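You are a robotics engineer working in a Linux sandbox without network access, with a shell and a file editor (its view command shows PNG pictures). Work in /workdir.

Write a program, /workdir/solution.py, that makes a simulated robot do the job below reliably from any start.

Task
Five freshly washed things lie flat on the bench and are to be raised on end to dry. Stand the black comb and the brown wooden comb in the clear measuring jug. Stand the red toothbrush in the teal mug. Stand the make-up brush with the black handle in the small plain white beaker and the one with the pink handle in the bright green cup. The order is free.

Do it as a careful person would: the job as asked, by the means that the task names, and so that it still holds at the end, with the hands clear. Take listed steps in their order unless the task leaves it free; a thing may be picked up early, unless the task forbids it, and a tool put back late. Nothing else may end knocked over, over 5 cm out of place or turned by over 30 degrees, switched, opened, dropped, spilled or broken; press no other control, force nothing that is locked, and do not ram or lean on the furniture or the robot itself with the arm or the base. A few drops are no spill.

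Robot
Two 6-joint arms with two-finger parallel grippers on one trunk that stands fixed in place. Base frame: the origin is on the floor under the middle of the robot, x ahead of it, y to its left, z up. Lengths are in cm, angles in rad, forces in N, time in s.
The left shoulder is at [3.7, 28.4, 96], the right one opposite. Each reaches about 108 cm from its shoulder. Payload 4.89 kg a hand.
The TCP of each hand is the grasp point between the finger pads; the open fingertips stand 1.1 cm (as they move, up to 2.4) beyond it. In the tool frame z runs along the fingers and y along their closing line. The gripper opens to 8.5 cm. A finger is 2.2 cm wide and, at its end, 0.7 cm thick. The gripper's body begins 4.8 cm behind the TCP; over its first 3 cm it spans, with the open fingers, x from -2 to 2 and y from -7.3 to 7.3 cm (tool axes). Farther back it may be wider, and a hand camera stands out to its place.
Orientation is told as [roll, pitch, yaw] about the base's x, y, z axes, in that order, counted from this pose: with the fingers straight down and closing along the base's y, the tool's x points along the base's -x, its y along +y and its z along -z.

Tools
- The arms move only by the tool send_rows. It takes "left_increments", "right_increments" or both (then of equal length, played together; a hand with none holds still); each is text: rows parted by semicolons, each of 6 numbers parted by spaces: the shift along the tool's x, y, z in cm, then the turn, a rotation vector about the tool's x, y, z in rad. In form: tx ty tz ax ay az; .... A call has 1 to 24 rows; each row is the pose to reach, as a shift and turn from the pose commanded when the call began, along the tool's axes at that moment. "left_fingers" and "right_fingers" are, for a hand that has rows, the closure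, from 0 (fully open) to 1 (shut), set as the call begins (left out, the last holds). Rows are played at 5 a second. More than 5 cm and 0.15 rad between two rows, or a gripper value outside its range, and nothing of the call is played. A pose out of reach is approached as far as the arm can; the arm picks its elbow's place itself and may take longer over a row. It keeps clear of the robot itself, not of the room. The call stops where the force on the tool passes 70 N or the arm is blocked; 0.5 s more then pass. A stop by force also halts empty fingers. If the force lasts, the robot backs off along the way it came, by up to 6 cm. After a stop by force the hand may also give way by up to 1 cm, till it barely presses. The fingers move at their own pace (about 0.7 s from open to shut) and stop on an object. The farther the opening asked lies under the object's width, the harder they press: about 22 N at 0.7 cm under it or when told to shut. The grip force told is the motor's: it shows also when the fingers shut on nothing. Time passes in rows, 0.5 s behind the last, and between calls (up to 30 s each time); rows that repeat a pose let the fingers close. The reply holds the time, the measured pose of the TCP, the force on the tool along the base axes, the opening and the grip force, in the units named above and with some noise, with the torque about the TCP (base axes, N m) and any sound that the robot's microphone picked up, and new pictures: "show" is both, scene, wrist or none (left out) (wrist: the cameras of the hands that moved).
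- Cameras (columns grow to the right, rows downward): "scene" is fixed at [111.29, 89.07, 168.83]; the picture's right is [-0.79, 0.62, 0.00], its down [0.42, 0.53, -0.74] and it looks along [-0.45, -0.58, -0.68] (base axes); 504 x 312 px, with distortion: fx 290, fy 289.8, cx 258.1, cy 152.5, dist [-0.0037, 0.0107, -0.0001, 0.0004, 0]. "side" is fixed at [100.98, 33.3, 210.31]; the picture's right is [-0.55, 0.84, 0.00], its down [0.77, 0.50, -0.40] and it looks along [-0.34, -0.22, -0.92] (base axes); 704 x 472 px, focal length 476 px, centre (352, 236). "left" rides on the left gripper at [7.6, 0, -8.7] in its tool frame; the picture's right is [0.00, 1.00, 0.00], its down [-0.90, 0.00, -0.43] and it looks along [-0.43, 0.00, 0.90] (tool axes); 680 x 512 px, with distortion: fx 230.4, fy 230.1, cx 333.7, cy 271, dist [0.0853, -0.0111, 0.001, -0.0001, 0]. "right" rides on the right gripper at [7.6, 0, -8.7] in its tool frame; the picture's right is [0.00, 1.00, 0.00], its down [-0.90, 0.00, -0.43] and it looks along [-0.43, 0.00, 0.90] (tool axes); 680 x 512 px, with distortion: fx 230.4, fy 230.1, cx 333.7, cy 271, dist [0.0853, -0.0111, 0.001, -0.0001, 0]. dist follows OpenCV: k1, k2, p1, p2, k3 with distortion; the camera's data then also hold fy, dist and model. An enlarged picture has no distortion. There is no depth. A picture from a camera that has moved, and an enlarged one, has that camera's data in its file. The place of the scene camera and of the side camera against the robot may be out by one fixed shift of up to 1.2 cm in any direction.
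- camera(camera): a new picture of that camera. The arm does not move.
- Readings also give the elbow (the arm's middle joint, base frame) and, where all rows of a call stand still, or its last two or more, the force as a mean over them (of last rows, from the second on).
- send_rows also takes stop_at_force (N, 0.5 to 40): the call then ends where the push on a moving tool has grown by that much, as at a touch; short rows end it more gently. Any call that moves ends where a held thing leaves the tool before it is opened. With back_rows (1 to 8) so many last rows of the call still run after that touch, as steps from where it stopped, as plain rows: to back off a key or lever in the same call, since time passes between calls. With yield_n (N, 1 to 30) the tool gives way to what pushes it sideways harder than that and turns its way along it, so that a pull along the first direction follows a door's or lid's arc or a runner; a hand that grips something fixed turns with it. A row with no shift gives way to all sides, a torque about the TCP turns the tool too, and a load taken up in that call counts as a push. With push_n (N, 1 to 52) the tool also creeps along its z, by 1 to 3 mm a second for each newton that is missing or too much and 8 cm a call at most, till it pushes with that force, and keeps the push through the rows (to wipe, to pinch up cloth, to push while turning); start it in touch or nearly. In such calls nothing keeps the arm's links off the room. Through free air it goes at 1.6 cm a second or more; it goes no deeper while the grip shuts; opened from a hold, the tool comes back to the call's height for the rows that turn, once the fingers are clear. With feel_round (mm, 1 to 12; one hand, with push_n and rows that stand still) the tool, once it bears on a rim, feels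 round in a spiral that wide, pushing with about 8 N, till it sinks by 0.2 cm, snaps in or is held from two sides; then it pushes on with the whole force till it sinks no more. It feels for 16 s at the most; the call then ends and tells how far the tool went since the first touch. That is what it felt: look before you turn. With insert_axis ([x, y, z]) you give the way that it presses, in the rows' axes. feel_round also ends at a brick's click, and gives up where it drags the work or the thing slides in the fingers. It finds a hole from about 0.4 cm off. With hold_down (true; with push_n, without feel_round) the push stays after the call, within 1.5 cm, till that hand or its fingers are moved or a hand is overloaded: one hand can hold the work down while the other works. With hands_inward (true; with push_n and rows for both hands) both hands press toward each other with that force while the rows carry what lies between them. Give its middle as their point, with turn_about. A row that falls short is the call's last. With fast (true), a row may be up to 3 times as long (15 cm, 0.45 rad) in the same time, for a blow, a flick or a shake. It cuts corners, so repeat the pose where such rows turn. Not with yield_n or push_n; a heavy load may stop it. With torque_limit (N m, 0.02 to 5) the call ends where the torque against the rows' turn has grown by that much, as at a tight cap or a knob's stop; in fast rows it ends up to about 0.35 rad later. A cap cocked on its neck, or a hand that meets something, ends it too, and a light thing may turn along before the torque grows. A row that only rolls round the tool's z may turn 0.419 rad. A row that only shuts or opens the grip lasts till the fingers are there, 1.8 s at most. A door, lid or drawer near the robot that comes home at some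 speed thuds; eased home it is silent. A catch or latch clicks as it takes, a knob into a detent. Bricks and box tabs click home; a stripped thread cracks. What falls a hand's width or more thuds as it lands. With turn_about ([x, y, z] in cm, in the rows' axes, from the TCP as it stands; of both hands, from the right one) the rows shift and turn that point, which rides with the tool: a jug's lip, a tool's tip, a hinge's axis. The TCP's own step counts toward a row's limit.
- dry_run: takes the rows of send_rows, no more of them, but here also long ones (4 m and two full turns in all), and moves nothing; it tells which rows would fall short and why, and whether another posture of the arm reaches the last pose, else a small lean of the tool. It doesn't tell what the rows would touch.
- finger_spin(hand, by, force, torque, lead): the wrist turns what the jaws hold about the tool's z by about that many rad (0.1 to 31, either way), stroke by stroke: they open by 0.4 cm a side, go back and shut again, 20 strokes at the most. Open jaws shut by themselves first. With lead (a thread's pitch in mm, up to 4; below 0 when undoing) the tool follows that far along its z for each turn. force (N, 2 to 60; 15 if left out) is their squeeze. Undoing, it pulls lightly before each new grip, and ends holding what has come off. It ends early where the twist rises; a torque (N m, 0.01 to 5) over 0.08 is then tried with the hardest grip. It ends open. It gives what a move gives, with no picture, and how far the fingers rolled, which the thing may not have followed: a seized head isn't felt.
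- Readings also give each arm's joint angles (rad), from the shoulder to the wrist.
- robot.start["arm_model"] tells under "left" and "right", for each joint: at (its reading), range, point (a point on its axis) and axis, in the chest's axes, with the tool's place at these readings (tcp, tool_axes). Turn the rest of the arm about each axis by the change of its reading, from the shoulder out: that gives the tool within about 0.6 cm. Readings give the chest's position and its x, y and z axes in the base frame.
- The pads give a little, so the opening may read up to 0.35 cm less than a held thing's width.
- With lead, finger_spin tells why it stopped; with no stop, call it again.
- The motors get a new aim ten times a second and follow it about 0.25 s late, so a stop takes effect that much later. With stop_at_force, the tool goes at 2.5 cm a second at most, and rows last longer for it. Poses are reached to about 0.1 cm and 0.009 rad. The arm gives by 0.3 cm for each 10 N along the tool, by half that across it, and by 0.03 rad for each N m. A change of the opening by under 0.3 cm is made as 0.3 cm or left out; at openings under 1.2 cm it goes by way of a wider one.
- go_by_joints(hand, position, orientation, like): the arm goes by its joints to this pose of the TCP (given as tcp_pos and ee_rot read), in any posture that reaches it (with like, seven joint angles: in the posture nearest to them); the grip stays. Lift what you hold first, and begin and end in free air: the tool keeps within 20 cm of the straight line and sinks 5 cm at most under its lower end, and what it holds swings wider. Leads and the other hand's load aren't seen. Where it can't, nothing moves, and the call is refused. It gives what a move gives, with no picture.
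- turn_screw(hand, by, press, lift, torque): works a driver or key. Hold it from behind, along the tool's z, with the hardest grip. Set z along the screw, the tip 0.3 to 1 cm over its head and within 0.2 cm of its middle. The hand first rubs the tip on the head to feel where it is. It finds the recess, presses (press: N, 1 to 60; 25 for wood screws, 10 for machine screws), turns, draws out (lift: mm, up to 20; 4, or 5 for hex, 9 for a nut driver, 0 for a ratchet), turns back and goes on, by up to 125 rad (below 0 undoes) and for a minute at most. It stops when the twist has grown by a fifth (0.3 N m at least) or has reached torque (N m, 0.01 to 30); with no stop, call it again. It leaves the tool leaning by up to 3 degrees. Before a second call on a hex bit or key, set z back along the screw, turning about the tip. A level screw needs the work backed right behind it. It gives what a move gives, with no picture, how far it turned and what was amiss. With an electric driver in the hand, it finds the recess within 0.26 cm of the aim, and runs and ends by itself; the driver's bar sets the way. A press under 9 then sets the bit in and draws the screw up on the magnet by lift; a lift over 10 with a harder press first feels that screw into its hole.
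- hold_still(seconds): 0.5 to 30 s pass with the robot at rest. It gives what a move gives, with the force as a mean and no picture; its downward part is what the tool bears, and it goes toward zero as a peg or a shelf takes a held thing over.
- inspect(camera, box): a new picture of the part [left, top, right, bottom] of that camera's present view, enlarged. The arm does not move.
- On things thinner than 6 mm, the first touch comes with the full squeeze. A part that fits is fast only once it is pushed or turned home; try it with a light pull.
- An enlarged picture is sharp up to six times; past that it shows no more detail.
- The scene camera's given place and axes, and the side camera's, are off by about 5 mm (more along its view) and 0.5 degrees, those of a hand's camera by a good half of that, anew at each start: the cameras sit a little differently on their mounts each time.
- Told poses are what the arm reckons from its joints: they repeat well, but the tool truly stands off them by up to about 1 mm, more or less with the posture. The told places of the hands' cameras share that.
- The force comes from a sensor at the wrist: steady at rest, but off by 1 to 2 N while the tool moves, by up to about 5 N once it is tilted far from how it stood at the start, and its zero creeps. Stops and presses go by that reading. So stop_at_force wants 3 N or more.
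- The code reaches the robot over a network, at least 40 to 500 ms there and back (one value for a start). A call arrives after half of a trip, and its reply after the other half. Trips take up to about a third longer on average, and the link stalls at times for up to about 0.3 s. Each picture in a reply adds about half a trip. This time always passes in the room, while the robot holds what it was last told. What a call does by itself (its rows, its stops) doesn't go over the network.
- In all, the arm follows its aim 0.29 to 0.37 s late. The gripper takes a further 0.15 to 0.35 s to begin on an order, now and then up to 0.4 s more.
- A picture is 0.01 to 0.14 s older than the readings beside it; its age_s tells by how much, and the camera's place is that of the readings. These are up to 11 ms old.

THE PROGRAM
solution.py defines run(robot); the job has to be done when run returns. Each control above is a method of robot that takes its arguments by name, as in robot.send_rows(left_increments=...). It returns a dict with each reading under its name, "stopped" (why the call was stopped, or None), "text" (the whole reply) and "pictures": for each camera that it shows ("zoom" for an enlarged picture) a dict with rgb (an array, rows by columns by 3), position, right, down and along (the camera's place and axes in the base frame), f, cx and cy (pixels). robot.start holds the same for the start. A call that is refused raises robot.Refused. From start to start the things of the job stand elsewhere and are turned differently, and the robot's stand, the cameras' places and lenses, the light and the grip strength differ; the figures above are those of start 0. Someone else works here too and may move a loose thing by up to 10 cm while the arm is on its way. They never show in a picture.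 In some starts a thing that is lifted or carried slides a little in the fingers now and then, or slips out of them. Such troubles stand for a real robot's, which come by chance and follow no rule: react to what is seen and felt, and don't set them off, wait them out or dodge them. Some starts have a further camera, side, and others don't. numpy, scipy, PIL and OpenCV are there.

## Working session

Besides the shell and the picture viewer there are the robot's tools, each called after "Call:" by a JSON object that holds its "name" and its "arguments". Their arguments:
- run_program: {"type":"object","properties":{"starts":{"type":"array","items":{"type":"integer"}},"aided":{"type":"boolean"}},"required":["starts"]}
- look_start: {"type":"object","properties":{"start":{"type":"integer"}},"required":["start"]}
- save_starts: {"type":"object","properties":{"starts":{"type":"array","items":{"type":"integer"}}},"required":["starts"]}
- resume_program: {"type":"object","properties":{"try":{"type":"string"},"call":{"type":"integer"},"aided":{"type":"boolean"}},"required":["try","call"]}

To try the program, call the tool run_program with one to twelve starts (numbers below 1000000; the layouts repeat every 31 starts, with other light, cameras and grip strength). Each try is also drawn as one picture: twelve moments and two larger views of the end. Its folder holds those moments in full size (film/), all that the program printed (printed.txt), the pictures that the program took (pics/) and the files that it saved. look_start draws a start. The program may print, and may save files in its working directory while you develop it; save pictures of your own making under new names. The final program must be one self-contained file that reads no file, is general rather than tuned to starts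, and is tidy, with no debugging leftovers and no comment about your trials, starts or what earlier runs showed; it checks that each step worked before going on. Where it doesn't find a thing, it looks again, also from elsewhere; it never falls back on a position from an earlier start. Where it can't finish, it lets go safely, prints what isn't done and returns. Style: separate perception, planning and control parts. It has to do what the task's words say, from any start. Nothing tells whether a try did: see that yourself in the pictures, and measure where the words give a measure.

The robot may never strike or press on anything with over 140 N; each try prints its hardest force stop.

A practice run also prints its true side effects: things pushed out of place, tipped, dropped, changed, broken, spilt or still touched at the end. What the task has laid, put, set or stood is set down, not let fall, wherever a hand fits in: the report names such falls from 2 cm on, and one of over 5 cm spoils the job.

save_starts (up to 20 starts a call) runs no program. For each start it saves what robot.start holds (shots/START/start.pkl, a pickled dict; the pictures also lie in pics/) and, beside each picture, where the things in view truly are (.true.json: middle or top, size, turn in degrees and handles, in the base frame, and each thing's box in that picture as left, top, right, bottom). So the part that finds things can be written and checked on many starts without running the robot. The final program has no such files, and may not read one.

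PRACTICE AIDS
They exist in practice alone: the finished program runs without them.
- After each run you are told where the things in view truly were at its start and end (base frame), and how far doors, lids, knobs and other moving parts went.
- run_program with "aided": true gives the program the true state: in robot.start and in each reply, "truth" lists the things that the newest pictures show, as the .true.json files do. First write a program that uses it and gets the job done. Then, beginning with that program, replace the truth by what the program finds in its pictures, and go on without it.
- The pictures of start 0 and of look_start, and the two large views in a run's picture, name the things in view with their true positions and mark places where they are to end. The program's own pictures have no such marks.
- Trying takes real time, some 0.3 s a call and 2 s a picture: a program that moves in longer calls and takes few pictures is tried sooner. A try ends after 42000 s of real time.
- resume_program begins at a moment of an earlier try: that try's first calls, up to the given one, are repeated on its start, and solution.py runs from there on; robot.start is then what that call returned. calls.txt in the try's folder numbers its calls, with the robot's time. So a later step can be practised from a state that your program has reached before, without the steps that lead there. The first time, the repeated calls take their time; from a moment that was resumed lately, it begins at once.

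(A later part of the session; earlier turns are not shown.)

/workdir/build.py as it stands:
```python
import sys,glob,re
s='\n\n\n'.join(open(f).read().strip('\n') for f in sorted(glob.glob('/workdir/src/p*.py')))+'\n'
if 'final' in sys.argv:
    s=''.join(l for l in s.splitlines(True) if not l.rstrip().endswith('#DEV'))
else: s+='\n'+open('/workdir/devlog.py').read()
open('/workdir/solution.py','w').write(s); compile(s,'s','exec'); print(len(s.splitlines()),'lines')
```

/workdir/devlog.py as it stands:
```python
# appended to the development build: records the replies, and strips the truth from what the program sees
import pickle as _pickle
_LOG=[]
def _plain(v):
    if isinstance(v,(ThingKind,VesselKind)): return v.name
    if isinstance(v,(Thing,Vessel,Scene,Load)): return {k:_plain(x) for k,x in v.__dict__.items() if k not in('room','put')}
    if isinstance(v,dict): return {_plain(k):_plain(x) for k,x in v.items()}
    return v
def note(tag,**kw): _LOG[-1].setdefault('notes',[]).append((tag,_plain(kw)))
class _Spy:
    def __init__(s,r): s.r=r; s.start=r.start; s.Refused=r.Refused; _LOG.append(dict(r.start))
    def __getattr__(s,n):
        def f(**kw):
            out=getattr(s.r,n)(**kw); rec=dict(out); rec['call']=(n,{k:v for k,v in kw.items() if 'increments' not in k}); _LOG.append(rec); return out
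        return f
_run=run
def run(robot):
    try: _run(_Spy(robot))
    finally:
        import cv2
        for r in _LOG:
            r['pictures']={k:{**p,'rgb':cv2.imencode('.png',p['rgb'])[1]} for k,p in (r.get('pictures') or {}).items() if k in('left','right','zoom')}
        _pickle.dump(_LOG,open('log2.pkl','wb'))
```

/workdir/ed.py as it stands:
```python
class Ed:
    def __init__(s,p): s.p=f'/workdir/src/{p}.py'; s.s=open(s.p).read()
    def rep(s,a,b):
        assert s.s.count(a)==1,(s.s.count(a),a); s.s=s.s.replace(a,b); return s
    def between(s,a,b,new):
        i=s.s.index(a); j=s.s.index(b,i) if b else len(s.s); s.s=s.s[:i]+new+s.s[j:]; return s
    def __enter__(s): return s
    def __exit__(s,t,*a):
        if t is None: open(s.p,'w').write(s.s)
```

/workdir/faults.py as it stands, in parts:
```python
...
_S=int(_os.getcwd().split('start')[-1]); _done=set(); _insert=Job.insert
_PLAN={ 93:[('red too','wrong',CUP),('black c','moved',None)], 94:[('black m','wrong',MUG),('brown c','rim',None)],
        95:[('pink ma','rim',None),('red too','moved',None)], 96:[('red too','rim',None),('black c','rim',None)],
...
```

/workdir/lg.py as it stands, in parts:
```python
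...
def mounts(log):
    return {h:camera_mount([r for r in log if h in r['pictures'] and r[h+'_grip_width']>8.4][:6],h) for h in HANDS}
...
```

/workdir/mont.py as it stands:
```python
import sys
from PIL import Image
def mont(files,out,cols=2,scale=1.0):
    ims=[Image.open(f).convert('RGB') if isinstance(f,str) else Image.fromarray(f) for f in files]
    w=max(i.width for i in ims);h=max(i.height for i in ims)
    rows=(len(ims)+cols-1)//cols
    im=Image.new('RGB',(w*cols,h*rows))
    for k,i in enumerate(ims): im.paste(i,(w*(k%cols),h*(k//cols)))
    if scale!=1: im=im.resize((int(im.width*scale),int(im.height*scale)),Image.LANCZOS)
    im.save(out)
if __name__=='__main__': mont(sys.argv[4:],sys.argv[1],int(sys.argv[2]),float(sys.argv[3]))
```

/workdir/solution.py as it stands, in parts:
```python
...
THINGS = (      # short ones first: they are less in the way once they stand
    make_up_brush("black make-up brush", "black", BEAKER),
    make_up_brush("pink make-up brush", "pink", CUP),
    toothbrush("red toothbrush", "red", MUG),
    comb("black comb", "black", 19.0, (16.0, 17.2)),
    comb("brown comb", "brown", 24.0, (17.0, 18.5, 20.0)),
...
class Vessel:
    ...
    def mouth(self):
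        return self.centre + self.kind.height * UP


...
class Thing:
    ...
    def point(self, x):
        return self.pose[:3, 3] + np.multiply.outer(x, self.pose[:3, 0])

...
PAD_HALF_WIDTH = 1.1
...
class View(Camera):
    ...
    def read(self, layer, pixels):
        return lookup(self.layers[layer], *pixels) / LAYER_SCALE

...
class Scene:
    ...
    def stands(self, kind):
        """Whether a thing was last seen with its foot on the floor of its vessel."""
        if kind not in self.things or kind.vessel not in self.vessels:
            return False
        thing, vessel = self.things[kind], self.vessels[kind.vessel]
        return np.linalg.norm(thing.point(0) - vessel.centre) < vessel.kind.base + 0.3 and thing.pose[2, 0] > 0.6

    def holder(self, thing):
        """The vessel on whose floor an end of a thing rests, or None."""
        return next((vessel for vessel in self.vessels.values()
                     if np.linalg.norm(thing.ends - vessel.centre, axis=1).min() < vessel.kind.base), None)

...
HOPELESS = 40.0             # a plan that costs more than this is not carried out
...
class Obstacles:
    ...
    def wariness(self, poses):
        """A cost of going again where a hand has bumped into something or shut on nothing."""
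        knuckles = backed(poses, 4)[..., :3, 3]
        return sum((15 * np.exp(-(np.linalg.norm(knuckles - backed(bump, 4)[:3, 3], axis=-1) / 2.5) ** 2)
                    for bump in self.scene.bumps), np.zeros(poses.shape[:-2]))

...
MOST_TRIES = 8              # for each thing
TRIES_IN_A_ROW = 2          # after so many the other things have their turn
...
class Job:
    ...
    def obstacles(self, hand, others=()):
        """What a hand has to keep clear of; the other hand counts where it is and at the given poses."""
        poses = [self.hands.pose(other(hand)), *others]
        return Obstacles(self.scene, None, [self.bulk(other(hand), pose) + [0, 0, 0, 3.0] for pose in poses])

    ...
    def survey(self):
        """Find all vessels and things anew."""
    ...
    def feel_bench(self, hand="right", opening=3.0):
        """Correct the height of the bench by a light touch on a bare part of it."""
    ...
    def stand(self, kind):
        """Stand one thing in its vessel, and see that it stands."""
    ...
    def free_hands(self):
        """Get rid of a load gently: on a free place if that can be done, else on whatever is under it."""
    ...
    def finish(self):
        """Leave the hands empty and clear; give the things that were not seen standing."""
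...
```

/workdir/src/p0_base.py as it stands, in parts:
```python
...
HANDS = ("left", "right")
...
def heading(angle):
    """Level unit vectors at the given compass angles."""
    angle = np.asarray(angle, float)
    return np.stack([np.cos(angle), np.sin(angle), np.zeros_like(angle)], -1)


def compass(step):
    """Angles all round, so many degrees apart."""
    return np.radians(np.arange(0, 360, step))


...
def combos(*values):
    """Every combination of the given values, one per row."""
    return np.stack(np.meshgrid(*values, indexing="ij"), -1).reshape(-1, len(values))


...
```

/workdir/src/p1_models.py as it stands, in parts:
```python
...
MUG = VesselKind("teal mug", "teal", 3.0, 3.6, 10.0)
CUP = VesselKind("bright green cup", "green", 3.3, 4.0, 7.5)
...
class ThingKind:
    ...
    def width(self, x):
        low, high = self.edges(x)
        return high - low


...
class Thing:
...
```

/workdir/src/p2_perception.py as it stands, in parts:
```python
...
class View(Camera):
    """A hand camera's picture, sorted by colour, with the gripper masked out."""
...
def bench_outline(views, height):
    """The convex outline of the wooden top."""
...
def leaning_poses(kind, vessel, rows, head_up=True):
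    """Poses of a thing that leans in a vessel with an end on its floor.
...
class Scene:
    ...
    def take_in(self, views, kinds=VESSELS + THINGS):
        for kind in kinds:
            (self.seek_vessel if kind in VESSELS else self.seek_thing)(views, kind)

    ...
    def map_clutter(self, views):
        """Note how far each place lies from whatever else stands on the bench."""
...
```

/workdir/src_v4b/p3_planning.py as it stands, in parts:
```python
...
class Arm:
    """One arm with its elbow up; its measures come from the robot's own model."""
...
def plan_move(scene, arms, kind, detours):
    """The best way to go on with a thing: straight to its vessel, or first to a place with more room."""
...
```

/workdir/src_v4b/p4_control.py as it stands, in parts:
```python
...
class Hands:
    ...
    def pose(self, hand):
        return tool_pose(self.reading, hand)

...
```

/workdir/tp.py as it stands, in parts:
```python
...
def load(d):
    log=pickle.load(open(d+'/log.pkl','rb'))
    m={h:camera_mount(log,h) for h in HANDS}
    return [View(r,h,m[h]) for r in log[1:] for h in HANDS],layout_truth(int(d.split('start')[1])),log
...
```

View /workdir/v.png

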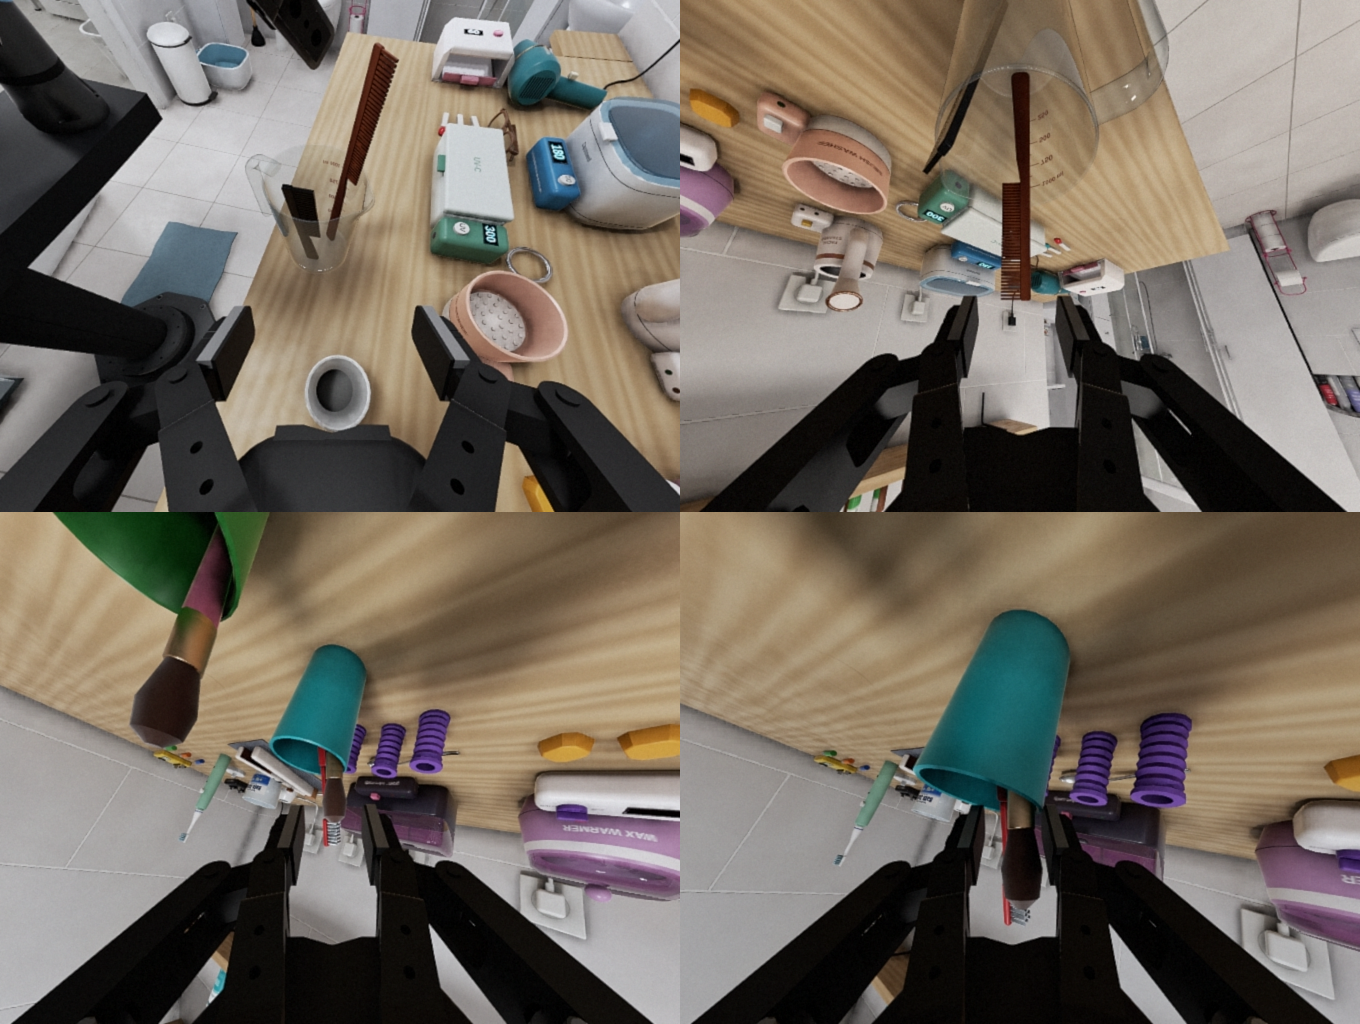

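```bash
cd /workdir; cat > e22.py <<'E'
from ed import Ed
with Ed('p3_planning') as e:
    e.rep('''    liking += obstacles.wariness(stages).max(0)
''','''    liking += obstacles.wariness(stages).max(0)
    if holder := obstacles.scene.holder(thing):     # the pads must not take the rim along
        liking[thing.point(styles[:, 0])[:, 2] < holder.mouth[2] + 2 * PAD_HALF_WIDTH] = HOPELESS
''')
with Ed('p5_job') as e:
    e.between('    def work(self):','    def finish(self):','''    def next_thing(self):
        """The thing whose turn it is, or None. One that has fallen into a vessel comes first."""
        scene = self.scene
        waiting = [kind for kind in THINGS if kind in scene.things and kind.vessel in scene.vessels
                   and not scene.stands(kind) and self.tries[kind] < MOST_TRIES]
        return min(waiting, default=None,
                   key=lambda kind: (not scene.holder(scene.things[kind]), self.tries[kind] // TRIES_IN_A_ROW))

    def work(self):
        """Stand up what can be stood up, until a survey finds nothing more to do."""
        for _ in range(2 * MOST_TRIES * len(THINGS)):
            try:
                self.free_hands()
                self.survey()
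                if not self.next_thing():
                    return
                if not self.felt:
                    self.feel_bench()
                while kind := self.next_thing():
                    self.tries[kind] += 1
                    self.stand(kind)
            except Setback as setback:
                print(getattr(self, 'log', ''))  #DEV
                print(f"Setback: {setback}. Looking at the bench again.")

''')
E
python3 e22.py; sed -i "s/^_PLAN={ 93:/_PLAN={ 101:[('black m','wrong',CUP)], 103:[('black m','wrong',CUP),('red too','own',None)], 93:/" faults.py; python3 build.py; cat faults.py >> solution.py; python3 -c "compile(open('solution.py').read(),'s','exec')"
```

```text
2063 lines
```

Call:
{"name": "run_program", "arguments": {"starts": [94,101,103], "aided": true}}

```text
start 94: the program ran to its end; ended at 1716 s after 495 calls; force stops 0; side effects: none; picture: runs/033_start94/film.png
truly, at the start (base frame, cm): toothbrush middle [83.5, -50.8, 86.7], turned 64.0 degrees; tooth mug top [85.1, -31.5, 86.5], turned -30.0 degrees; comb middle [83.9, 49.8, 86.2], turned -92.0 degrees; bench jug top [71.7, 16.0, 86.4], turned 163.0 degrees; comb middle [69.0, 41.0, 86.2], turned -60.0 degrees; make-up brush middle [91.3, -11.0, 87.0], turned -86.0 degrees; rinse beaker top [78.6, -4.4, 86.5], turned -144.0 degrees; make-up brush middle [96.2, -11.0, 87.0], turned -95.0 degrees; soda cup top [71.2, -29.2, 86.5], turned -101.0 degrees; bench jug middle [70.3, 16.4, 93.2], turned 163.0 degrees; weighing cup middle [71.2, -29.2, 89.8], turned -101.0 degrees; tooth mug middle [85.1, -31.5, 91.0], turned -30.0 degrees; rinsing beaker middle [78.6, -4.4, 90.0], turned -144.0 degrees
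truly, at the end (base frame, cm): toothbrush middle [84.5, -33.7, 95.4], turned -95.0 degrees; tooth mug top [85.2, -31.6, 86.5], turned -30.0 degrees; comb middle [73.8, 19.5, 95.7], turned -120.0 degrees; bench jug top [71.9, 16.0, 86.4], turned 165.0 degrees; comb middle [73.9, 19.5, 98.1], turned -122.0 degrees; make-up brush middle [86.3, -31.2, 93.5], turned 68.0 degrees; rinse beaker top [78.7, -4.6, 86.5], turned -143.0 degrees; make-up brush middle [74.2, -29.3, 93.9], turned -2.0 degrees; soda cup top [71.4, -29.2, 86.5], turned -101.0 degrees
truly, parts that move: ultraviolet steriliser box start button slides from 0 (shut) to 3 (open) mm: -0 at the start, -0 to -0 on the way, -0 at the end; brush washer pad turns from 0 (shut) to 360 (open) degrees: 0 at the start, 0 to 0 on the way, 0 at the end; brush washer switch slides from 0 (shut) to 18 (open) mm: 0 at the start, 0 to 0 on the way, 0 at the end; electric toothbrush power button slides from 0 (shut) to 3 (open) mm: -0 at the start, -0 to -0 on the way, -0 at the end; ultraviolet steriliser box lid turns from 0 (shut) to 100 (open) degrees: -0 at the start, -0 to -0 on the way, -0 at the end; wax warmer dial turns from 0 (shut) to 180 (open) degrees: 0 at the start, 0 to 0 on the way, 0 at the end; straightener arm turns from 0 (shut) to 9 (open) degrees: 9 at the start, 9 to 9 on the way, 9 at the end; hair straightener heat slider slides from 0 (shut) to 24 (open) mm: 0 at the start, 0 to 0 on the way, 0 at the end
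wn c', 0.89, 0)]
  fallen black make-up brush (0.42, array([ 86. , -30.6,  93.5]), array([0.26, 0.28, 0.92]))
black m
Setback: no hand can get at it well. Looking at the bench again.
survey 86.11 [0.51, 0.7, 0.71, 0.5] [('pink ma', 0.79, 0), ('red too', 0.81, 0), ('black c', 0.76, 0), ('brown c', 0.88, 0)]
  fallen black make-up brush (0.45, array([ 86.1, -30.6,  93.6]), array([0.22, 0.29, 0.93]))
black m
Setback: no hand can get at it well. Looking at the bench again.
survey 86.11 [0.51, 0.72, 0.71, 0.49] [('pink ma', 0.8, 0), ('red too', 0.83, 0), ('black c', 0.77, 0), ('brown c', 0.89, 0)]
  fallen black make-up brush (0.47, array([ 86. , -30.6,  93.6]), array([0.23, 0.29, 0.93]))
black m
Setback: no hand can get at it well. Looking at the bench again.
survey 86.11 [0.5, 0.72, 0.71, 0.49] [('pink ma', 0.78, 0), ('red too', 0.82, 0), ('black c', 0.76, 0), ('brown c', 0.88, 0)]
  fallen black make-up brush (0.46, array([ 86. , -30.5,  93.6]), array([0.24, 0.28, 0.93]))
pink ma t+0.02 h0.73 0.8 v0.81 0.1 v0.78 0.1 st 0.64
  plan red toothbrush right [7.5 0.  0.  0. ] False 2
  plan red toothbrush right [13.    0.63  0.    0.  ] True 15
red too t+0.00 t+0.03
Setback: it slipped out of the fingers. Looking at the bench again.
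survey 86.11 [0.52, 0.67, 0.71, 0.48] [('pink ma', 0.54, 1), ('red too', 0.85, 0), ('black c', 0.76, 0), ('brown c', 0.88, 0)]
  fallen black make-up brush (0.47, array([ 85.9, -30.5,  93.5]), array([0.27, 0.28, 0.92]))
  plan red toothbrush right [12.    0.    0.    3.14] False 3
  plan red toothbrush right [13.    0.63  0.    0.  ] True 14
  watcher 39.3
red too t+0.03 t+0.03 h0.72 0.5 v0.64 0.1 v0.67 0.2 st 0.78
black c t-0.07 h0.80 3.4 h0.85 0.6 v0.39 0.1 v0.43 0.1 st 0.79
FAULT brown c rim
brown c t-0.11
Setback: dropped on purpose. Looking at the bench again.
survey 86.11 [0.46, 0.66, 0.72, 0.4] [('pink ma', 0.54, 1), ('red too', 0.59, 1), ('black c', 0.57, 1), ('brown c', 0.88, 0)]
  fallen black make-up brush (0.52, array([ 74.3, -29.8,  93.6]), array([0.3 , 0.2 , 0.93]))
  plan brown comb right [20.    0.77  0.    0.  ] True 13
brown c t+0.00 h0.60 0.0 v0.39 0.1 v0.39 0.1 st 0.68
survey 86.11 [0.45, 0.67, 0.72, 0.43] [('pink ma', 0.55, 1), ('red too', 0.58, 1), ('brown c', 0.6, 1)]
  fallen black make-up brush (0.55, array([ 74.3, -29.9,  94.1]), array([0.1 , 0.03, 0.99]))
  fallen black comb (0.41, array([74.3, 18.2, 96. ]), array([0.11, 0.11, 0.99]))
Not done: the black make-up brush is not seen standing in the white beaker.

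start 101: the program ran to its end; ended at 1229 s after 391 calls; force stops 0; side effects: none; picture: runs/033_start101/film.png
truly, at the start (base frame, cm): toothbrush middle [72.6, -56.3, 86.7], turned 105.0 degrees; tooth mug top [80.6, -23.3, 86.5], turned -146.0 degrees; comb middle [74.4, 49.2, 86.2], turned -104.0 degrees; bench jug top [72.2, 3.4, 86.4], turned 97.0 degrees; comb middle [61.2, 45.6, 86.2], turned 94.0 degrees; make-up brush middle [86.3, -6.0, 87.0], turned -86.0 degrees; rinse beaker top [62.8, 20.8, 86.5], turned 4.0 degrees; make-up brush middle [91.2, -6.0, 87.0], turned -95.0 degrees; soda cup top [67.6, -13.2, 86.5], turned -36.0 degrees; rinsing beaker middle [62.8, 20.8, 90.0], turned 4.0 degrees; weighing cup middle [67.6, -13.2, 89.8], turned -36.0 degrees; bench jug middle [72.0, 4.8, 93.2], turned 97.0 degrees; tooth mug middle [80.6, -23.3, 91.0], turned -146.0 degrees; ultraviolet steriliser box start button middle [87.8, 25.9, 91.2], slid to -0.0 (shut 0.0, open 0.3)
truly, at the end (base frame, cm): toothbrush middle [82.3, -23.0, 94.8], turned 13.0 degrees; tooth mug top [80.6, -23.3, 86.5], turned -146.0 degrees; comb middle [76.3, 4.5, 95.8], turned -166.0 degrees; bench jug top [72.2, 3.4, 86.4], turned 97.0 degrees; comb middle [72.4, -2.0, 98.3], turned 97.0 degrees; make-up brush middle [69.3, -12.6, 92.7], turned 5.0 degrees; rinse beaker top [62.8, 20.8, 86.5], turned 4.0 degrees; make-up brush middle [67.6, -16.0, 93.9], turned -91.0 degrees; soda cup top [67.6, -13.2, 86.5], turned -36.0 degrees
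truly, parts that move: ultraviolet steriliser box start button slides from 0 (shut) to 3 (open) mm: -0 at the start, -0 to -0 on the way, -0 at the end; brush washer switch slides from 0 (shut) to 18 (open) mm: 0 at the start, 0 to 0 on the way, 0 at the end; brush washer pad turns from 0 (shut) to 360 (open) degrees: 0 at the start, 0 to 0 on the way, 0 at the end; electric toothbrush power button slides from 0 (shut) to 3 (open) mm: -0 at the start, -0 to -0 on the way, -0 at the end; ultraviolet steriliser box lid turns from 0 (shut) to 100 (open) degrees: -0 at the start, -0 to -0 on the way, -0 at the end; wax warmer dial turns from 0 (shut) to 180 (open) degrees: 0 at the start, 0 to 0 on the way, 0 at the end; straightener arm turns from 0 (shut) to 9 (open) degrees: 9 at the start, 9 to 9 on the way, 9 at the end; bench third top drawer slides from 0 (shut) to 400 (open) mm: 0 at the start, 0 to 0 on the way, 0 at the end
04 [0.75, 0.67, 0.67, 0.54] [('pink ma', 0.81, 0), ('red too', 0.82, 0), ('black c', 0.79, 0), ('brown c', 0.92, 0)]
  fallen black make-up brush (0.6, array([ 71.2, -12.2,  91.4]), array([ 0.36, -0.04,  0.93]))
black m
Setback: no hand can get at it well. Looking at the bench again.
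survey 86.04 [0.74, 0.67, 0.68, 0.54] [('pink ma', 0.79, 0), ('red too', 0.81, 0), ('black c', 0.8, 0), ('brown c', 0.92, 0)]
  fallen black make-up brush (0.64, array([ 71.2, -12.1,  91.5]), array([ 0.38, -0.04,  0.93]))
black m
Setback: no hand can get at it well. Looking at the bench again.
survey 86.04 [0.75, 0.68, 0.68, 0.55] [('pink ma', 0.82, 0), ('red too', 0.82, 0), ('black c', 0.8, 0), ('brown c', 0.91, 0)]
  fallen black make-up brush (0.59, array([ 69.7, -12.7,  92.5]), array([0.61, 0.03, 0.79]))
black m
Setback: no hand can get at it well. Looking at the bench again.
survey 86.04 [0.71, 0.67, 0.68, 0.53] [('pink ma', 0.81, 0), ('red too', 0.81, 0), ('black c', 0.77, 0), ('brown c', 0.91, 0)]
  fallen black make-up brush (0.64, array([ 71.3, -12.1,  90.9]), array([0.68, 0.05, 0.73]))
black m
Setback: no hand can get at it well. Looking at the bench again.
survey 86.04 [0.73, 0.66, 0.68, 0.55] [('pink ma', 0.81, 0), ('red too', 0.82, 0), ('black c', 0.79, 0), ('brown c', 0.92, 0)]
  fallen black make-up brush (0.6, array([ 71.2, -12.2,  91. ]), array([0.68, 0.04, 0.73]))
black m
Setback: no hand can get at it well. Looking at the bench again.
survey 86.04 [0.75, 0.67, 0.68, 0.55] [('pink ma', 0.81, 0), ('red too', 0.81, 0), ('black c', 0.79, 0), ('brown c', 0.92, 0)]
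  fallen black make-up brush (0.56, array([ 69.7, -12.7,  92.5]), array([0.61, 0.03, 0.79]))
  watcher 11.1
pink ma t-0.05 h0.94 0.3 v0.67 0.1 v0.71 0.1 st 0.68
red too t+0.00
Setback: it slipped out of the fingers. Looking at the bench again.
survey 86.04 [0.74, 0.62, 0.69, 0.55] [('pink ma', 0.41, 1), ('red too', 0.78, 0), ('black c', 0.8, 0), ('brown c', 0.92, 0)]
  fallen black make-up brush (0.51, array([ 69.6, -12.4,  92.5]), array([0.61, 0.03, 0.79]))
red too t-0.00 h0.81 0.2 v0.78 0.1 v0.79 0.1 st 0.49
black c t+0.03 h0.76 0.1 v0.39 0.1 v0.38 0.2 st 0.62
brown c t+0.02 h0.83 0.4 v0.36 0.2 v0.45 0.1 st 0.45
survey 86.04 [0.7, 0.63, 0.67, 0.48] [('pink ma', 0.38, 1), ('red too', 0.64, 1), ('black c', 0.57, 1), ('brown c', 0.53, 1)]
  fallen black make-up brush (0.5, array([ 69.6, -12.8,  92.5]), array([0.61, 0.1 , 0.79]))
Not done: the black make-up brush is not seen standing in the white beaker.

start 103: the program ran to its end; ended at 1286 s after 374 calls; force stops 0; side effects: none; picture: runs/033_start103/film.png
truly, at the start (base frame, cm): toothbrush middle [69.7, -45.2, 86.7], turned -119.0 degrees; tooth mug top [57.1, -25.9, 86.5], turned -14.0 degrees; comb middle [66.4, 51.7, 86.2], turned 85.0 degrees; bench jug top [70.2, 12.7, 86.4], turned -1.0 degrees; comb middle [56.4, 48.4, 86.2], turned -87.0 degrees; make-up brush middle [81.3, -6.0, 87.0], turned -86.0 degrees; rinse beaker top [55.8, 20.8, 86.5], turned 107.0 degrees; make-up brush middle [86.2, -6.0, 87.0], turned -95.0 degrees; soda cup top [68.0, -6.6, 86.5], turned -156.0 degrees; tooth mug middle [57.1, -25.9, 91.0], turned -14.0 degrees; rinsing beaker middle [55.8, 20.8, 90.0], turned 107.0 degrees; bench jug middle [71.7, 12.7, 93.2], turned -1.0 degrees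; weighing cup middle [68.0, -6.6, 89.8], turned -156.0 degrees; ultraviolet steriliser box start button middle [82.8, 25.9, 91.2], slid to -0.0 (shut 0.0, open 0.3); ultraviolet steriliser box lid middle [84.9, 39.0, 91.7], turned to -0.0 degrees (shut 0.0, open 100.0); ultraviolet steriliser box middle [85.0, 36.6, 88.5], turned -90.0 degrees
truly, at the end (base frame, cm): toothbrush middle [58.8, -24.8, 94.5], turned 27.0 degrees; tooth mug top [57.1, -25.9, 86.5], turned -14.0 degrees; comb middle [72.4, 9.1, 95.7], turned 124.0 degrees; bench jug top [70.2, 12.7, 86.4], turned -1.0 degrees; comb middle [72.5, 16.8, 98.2], turned -119.0 degrees; make-up brush middle [70.2, -5.7, 93.1], turned 19.0 degrees; rinse beaker top [55.8, 20.8, 86.5], turned 107.0 degrees; make-up brush middle [68.8, -9.3, 93.9], turned -77.0 degrees; soda cup top [68.1, -6.6, 86.5], turned -156.0 degrees; toothbrush head middle [88.8, -73.0, 104.9], turned -90.0 degrees; electric toothbrush power button middle [87.4, -73.0, 96.5], slid to -0.0 (shut 0.0, open 0.3); gel nail swatch middle [82.0, 58.8, 86.5], turned -96.0 degrees
truly, parts that move: ultraviolet steriliser box start button slides from 0 (shut) to 3 (open) mm: -0 at the start, -0 to -0 on the way, -0 at the end; ultraviolet steriliser box lid turns from 0 (shut) to 100 (open) degrees: -0 at the start, -0 to -0 on the way, -0 at the end; electric toothbrush power button slides from 0 (shut) to 3 (open) mm: -0 at the start, -0 to -0 on the way, -0 at the end; brush washer switch slides from 0 (shut) to 18 (open) mm: 0 at the start, 0 to 0 on the way, 0 at the end; ultrasonic cleaner lid turns from 0 (shut) to 105 (open) degrees: -0 at the start, -0 to -0 on the way, -0 at the end; wax warmer dial turns from 0 (shut) to 180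 (open) degrees: 0 at the start, 0 to 0 on the way, 0 at the end; ultrasonic cleaner start button slides from 0 (shut) to 3 (open) mm: -0 at the start, -0 to -0 on the way, -0 at the end; brush washer pad turns from 0 (shut) to 360 (open) degrees: 0 at the start, 0 to 0 on the way, 0 at the end
again.
survey 86.0 [0.72, 0.7, 0.49, 0.57] [('pink ma', 0.83, 0), ('red too', 0.85, 0), ('black c', 0.89, 0), ('brown c', 0.96, 0)]
  fallen black make-up brush (0.52, array([70.5, -5.8, 92.8]), array([0.5 , 0.2 , 0.84]))
black m
Setback: no hand can get at it well. Looking at the bench again.
survey 86.0 [0.73, 0.69, 0.49, 0.56] [('pink ma', 0.81, 0), ('red too', 0.84, 0), ('black c', 0.89, 0), ('brown c', 0.96, 0)]
  fallen black make-up brush (0.49, array([70.5, -5.8, 92.9]), array([0.49, 0.2 , 0.85]))
black m
Setback: no hand can get at it well. Looking at the bench again.
survey 86.0 [0.73, 0.69, 0.48, 0.56] [('pink ma', 0.81, 0), ('red too', 0.84, 0), ('black c', 0.88, 0), ('brown c', 0.96, 0)]
  fallen black make-up brush (0.51, array([70.4, -5.4, 92.9]), array([0.48, 0.2 , 0.85]))
black m
Setback: no hand can get at it well. Looking at the bench again.
survey 86.0 [0.73, 0.69, 0.49, 0.57] [('pink ma', 0.81, 0), ('red too', 0.84, 0), ('black c', 0.88, 0), ('brown c', 0.96, 0)]
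  fallen black make-up brush (0.49, array([70.5, -5.8, 92.9]), array([0.49, 0.19, 0.85]))
black m
Setback: no hand can get at it well. Looking at the bench again.
survey 86.0 [0.73, 0.69, 0.5, 0.57] [('pink ma', 0.82, 0), ('red too', 0.85, 0), ('black c', 0.88, 0), ('brown c', 0.96, 0)]
  fallen black make-up brush (0.5, array([70.5, -5.6, 93. ]), array([0.46, 0.23, 0.86]))
black m
Setback: no hand can get at it well. Looking at the bench again.
survey 86.0 [0.72, 0.69, 0.5, 0.57] [('pink ma', 0.81, 0), ('red too', 0.84, 0), ('black c', 0.89, 0), ('brown c', 0.96, 0)]
  fallen black make-up brush (0.48, array([70.4, -5.4, 92.9]), array([0.49, 0.18, 0.85]))
  watcher 10.1
pink ma t-0.05 h0.91 0.3 v0.71 0.0 v0.73 0.1 st 0.65
FAULT red too own
red too t-0.01
Setback: dropped on purpose. Looking at the bench again.
survey 86.0 [0.7, 0.62, 0.5, 0.57] [('pink ma', 0.44, 1), ('black c', 0.88, 0), ('brown c', 0.96, 0)]
  fallen black make-up brush (0.56, array([70.4, -5.4, 92.9]), array([0.5 , 0.14, 0.85]))
  fallen red toothbrush (0.57, array([ 58.9, -25.2,  94.6]), array([0.39, 0.24, 0.89]))
black c t+0.05 h0.52 0.1 v0.28 0.4 v0.34 0.3 st 0.54
brown c t+0.04 h0.69 0.2 v0.20 0.2 v0.21 0.2 st 0.43
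survey 86.0 [0.68, 0.62, 0.49, 0.46] [('pink ma', 0.42, 1), ('red too', 0.48, 1), ('black c', 0.47, 1), ('brown c', 0.64, 1)]
  fallen black make-up brush (0.56, array([70.5, -5.5, 93. ]), array([0.49, 0.13, 0.86]))
Not done: the black make-up brush is not seen standing in the white beaker.
```

```bash
cd /workdir; cat > e23.py <<'E'
from ed import Ed
with Ed('p3_planning') as e:
    e.between('    kind = thing.kind\n    if abs(thing.pose[2, 0]) > 0.6:','    if for_standing:\n        return rows','''    kind, upright = thing.kind, abs(thing.pose[2, 0]) > 0.6
    if for_standing:
        grips, leans = kind.grips, [0, 12, 20, 28, 36, 44]
    else:
        pad = np.array([-1.3, 0, 1.3])
        grips = [x for x in np.arange(1.5, kind.length - 1.4, 1.5) if np.ptp(kind.width(x + pad)) < 0.4]
        leans = [-45, -30, -15, 0, 15, 30, 45]
    if upright:     # only its head may stand out of a vessel
        grips, rolls = [*grips, kind.length - 1.8], [0, 180] if kind.flat else np.arange(-180, 180, 30)
    else:
        rolls = np.arange(-kind.roll, kind.roll + 1, 6)
    rows = combos(grips, np.radians(leans), np.radians(rolls), [0, np.pi])
    grip, lean, roll, camera = rows.T
    cost = 0 if upright else (roll / 0.17) ** 2
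''')
E
python3 e23.py; cat > t73.py <<'E'
exec(open('/workdir/lg.py').read())
# plans for a brush that stands in a wrong vessel
for d in sys.argv[1:]:
    log=pickle.load(open(d+'/log2.pkl','rb'))[:12]
    for r in log:
        for p in r['pictures'].values(): p['rgb']=cv2.imdecode(p['rgb'],cv2.IMREAD_COLOR)
    m=mounts(log); sw=[i for i,r in enumerate(log) if len(r['pictures'])==2 and i][:5]
    views=[View(log[j],h,m[h]) for j in sw for h in HANDS]; arms={h:Arm(log[0],h) for h in HANDS}
    sc=Scene(86.0,bench_outline(views,86.0)); sc.take_in(views); sc.map_clutter(views); k=THINGS[0]
    for V in (CUP,MUG):
        out=[]
        for b in compass(90):
            v=sc.vessels[V]; low=-heading(b)*(V.base-0.9)
            sc.things[k]=Thing(k,leaning_poses(k,v,np.array([[low[0],low[1],b,0,0]]))[0],0.5)
            p=plan_move(sc,arms,k,0); out.append(p and (p.hand[0],p.style.round(1).tolist(),int(p.for_standing),round(p.cost)))
        print(d[5:],V.name,out,flush=True)
E
python3 t73.py runs/033_start101 runs/033_start103 runs/033_start94
```

```text
033_start101 bright green cup [('r', [13.0, 0.6, 0.0, 0.0], 1, 3), ('r', [13.0, 0.6, 0.0, 0.0], 1, 3), ('r', [13.0, 0.6, -1.0, 0.0], 1, 3), ('r', [13.0, 0.6, 0.0, 0.0], 1, 3)]
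033_start101 teal mug [('r', [13.0, 0.6, 1.0, 0.0], 1, 4), ('r', [13.0, 0.6, -1.0, 0.0], 1, 4), ('r', [13.0, 0.6, -1.0, 0.0], 1, 4), ('r', [13.0, 0.6, 1.0, 0.0], 1, 4)]
033_start103 bright green cup [('r', [13.0, 0.6, 0.0, 0.0], 1, 3), ('r', [13.0, 0.6, 0.0, 0.0], 1, 3), ('l', [13.0, 0.6, 0.5, 0.0], 1, 3), ('r', [13.0, 0.6, 0.0, 0.0], 1, 3)]
033_start103 teal mug [('r', [13.0, 0.6, 1.0, 0.0], 1, 4), ('r', [13.0, 0.6, -1.0, 0.0], 1, 4), ('l', [13.0, 0.6, 1.0, 0.0], 1, 4), ('r', [13.0, 0.6, 1.0, 0.0], 1, 4)]
033_start94 bright green cup [('r', [13.0, 0.6, 0.0, 0.0], 1, 3), ('r', [13.0, 0.6, 0.0, 0.0], 1, 3), ('l', [13.0, 0.6, 1.0, 0.0], 1, 3), ('r', [13.0, 0.6, 0.0, 0.0], 1, 3)]
033_start94 teal mug [('r', [13.0, 0.6, 1.0, 0.0], 1, 4), ('r', [13.0, 0.6, -1.0, 0.0], 1, 4), ('r', [13.0, 0.6, 1.0, 0.0], 1, 4), ('r', [13.0, 0.6, 1.0, 0.0], 1, 4)]
```

```bash
cd /workdir && ls && wc -l src/* && cat build.py && cat faults.py
```

```text
a.txt
b.txt
ba.py
build.py
col.py
dev.py
devlog.py
e1.py
e10.py
e11.py
e12.py
e13.py
e14.py
e15.py
e16.py
e17.py
e18.py
e19.py
e2.py
e20.py
e21.py
e22.py
e23.py
e3.py
e4.py
e5.py
e6.py
e7.py
e8.py
e9.py
ed.py
faults.py
fin.py
final_v2.py
final_v3.py
final_v4.py
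lg.py
m1.png
m2.png
m_s.png
m_side0.png
m_side1.png
m_w.png
meas.py
mont.py
o1.txt
o2.txt
pics
probe_exp.py
probe_exp2.py
relief
runs
scenes
shots
solution.py
src
src_v1
src_v2
src_v2b
src_v3
src_v4
src_v4b
start0
t10.py
t11.py
t12.py
t13.py
t14.py
t15.py
t16.py
t17.py
t18.py
t19.py
t2.py
t20.py
t21.py
t22.py
t23.py
t24.py
t25.py
t26.py
t27.py
t28.py
t29.py
t3.py
t30.py
t31.py
t32.py
t33.py
t34.py
t35.py
t36.py
t37.py
t38.py
t39.py
t4.py
t40.py
t41.py
t42.py
t43.py
t44.py
t45.py
t46.py
t47.py
t48.py
t49.py
t5.py
t50.py
t51.py
t52.py
t53.py
t54.py
t55.py
t56.py
t57.py
t58.py
t59.py
t6.py
t60.py
t61.py
t62.py
t63.py
t64.py
t65.py
t66.py
t67.py
t68.py
t69.py
t7.py
t70.py
t71.py
t72.py
t73.py
t8.py
t9.py
tab.py
tp.py
v.png
    78 src/p0_base.py
   228 src/p1_models.py
   794 src/p2_perception.py
   393 src/p3_planning.py
    82 src/p4_control.py
   461 src/p5_job.py
  2036 total
import sys,glob,re
s='\n\n\n'.join(open(f).read().strip('\n') for f in sorted(glob.glob('/workdir/src/p*.py')))+'\n'
if 'final' in sys.argv:
    s=''.join(l for l in s.splitlines(True) if not l.rstrip().endswith('#DEV'))
else: s+='\n'+open('/workdir/devlog.py').read()
open('/workdir/solution.py','w').write(s); compile(s,'s','exec'); print(len(s.splitlines()),'lines')
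# development only: deliberate mishaps, to exercise the recovery code
import os as _os
_S=int(_os.getcwd().split('start')[-1]); _done=set(); _insert=Job.insert
_PLAN={ 101:[('black m','wrong',CUP)], 103:[('black m','wrong',CUP),('red too','own',None)], 93:[('red too','wrong',CUP),('black c','moved',None)], 94:[('black m','wrong',MUG),('brown c','rim',None)],
        95:[('pink ma','rim',None),('red too','moved',None)], 96:[('red too','rim',None),('black c','rim',None)],
        97:[('black m','mid',None),('brown c','mid',None)], 98:[('pink ma','wrong',JUG),('red too','mid',None)],
        99:[('black m','rim',None),('pink ma','moved',None),('black c','mid',None)], 100:[('pink ma','mid',None),('brown c','moved',None),('red too','own',None)]}
def insert(self):
    load=self.load; hand=load.hand; kind=load.kind
    for name,what,arg in _PLAN.get(_S,[]):
        if kind.name.startswith(name) and name not in _done:
            _done.add(name); print('FAULT',name,what)
            if what=='moved':
                v=self.scene.vessels[kind.vessel]; self.scene.vessels[kind.vessel]=replace(v,centre=v.centre+[-3.5,-5,0]); break
            goal=plan_placing(Obstacles(self.scene),self.arms[hand],load,standing_goals(kind,self.scene.vessels[arg or kind.vessel]))
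            if not goal: break
            over=goal.tool(load,goal.entry)
            if what=='mid':
                path,_=self.way(hand,over); self.hands.follow({hand:path[:34]},LADEN)
            else:
                self.travel(hand,over)
                if what=='wrong': self.feel(hand,[goal.tool(load,0.8)])
                if what=='rim':
                    v=self.scene.vessels[kind.vessel]; foot=(over@load.hold)[:3,3]; out=unit((over@load.hold)[:3,0]*[1,1,0])
                    self.hands.move(hand,shifted(over,(v.centre+out*(v.kind.rim-0.1)-foot)*[1,1,0]),LADEN)
            self.check_grip(); self.hands.set_jaws(hand,5); self.load=None; note('slip',hand=hand,kind=kind)
            if what=='wrong': self.withdraw(hand)
            raise Setback('dropped on purpose')
    return _insert(self)
Job.insert=insert
```

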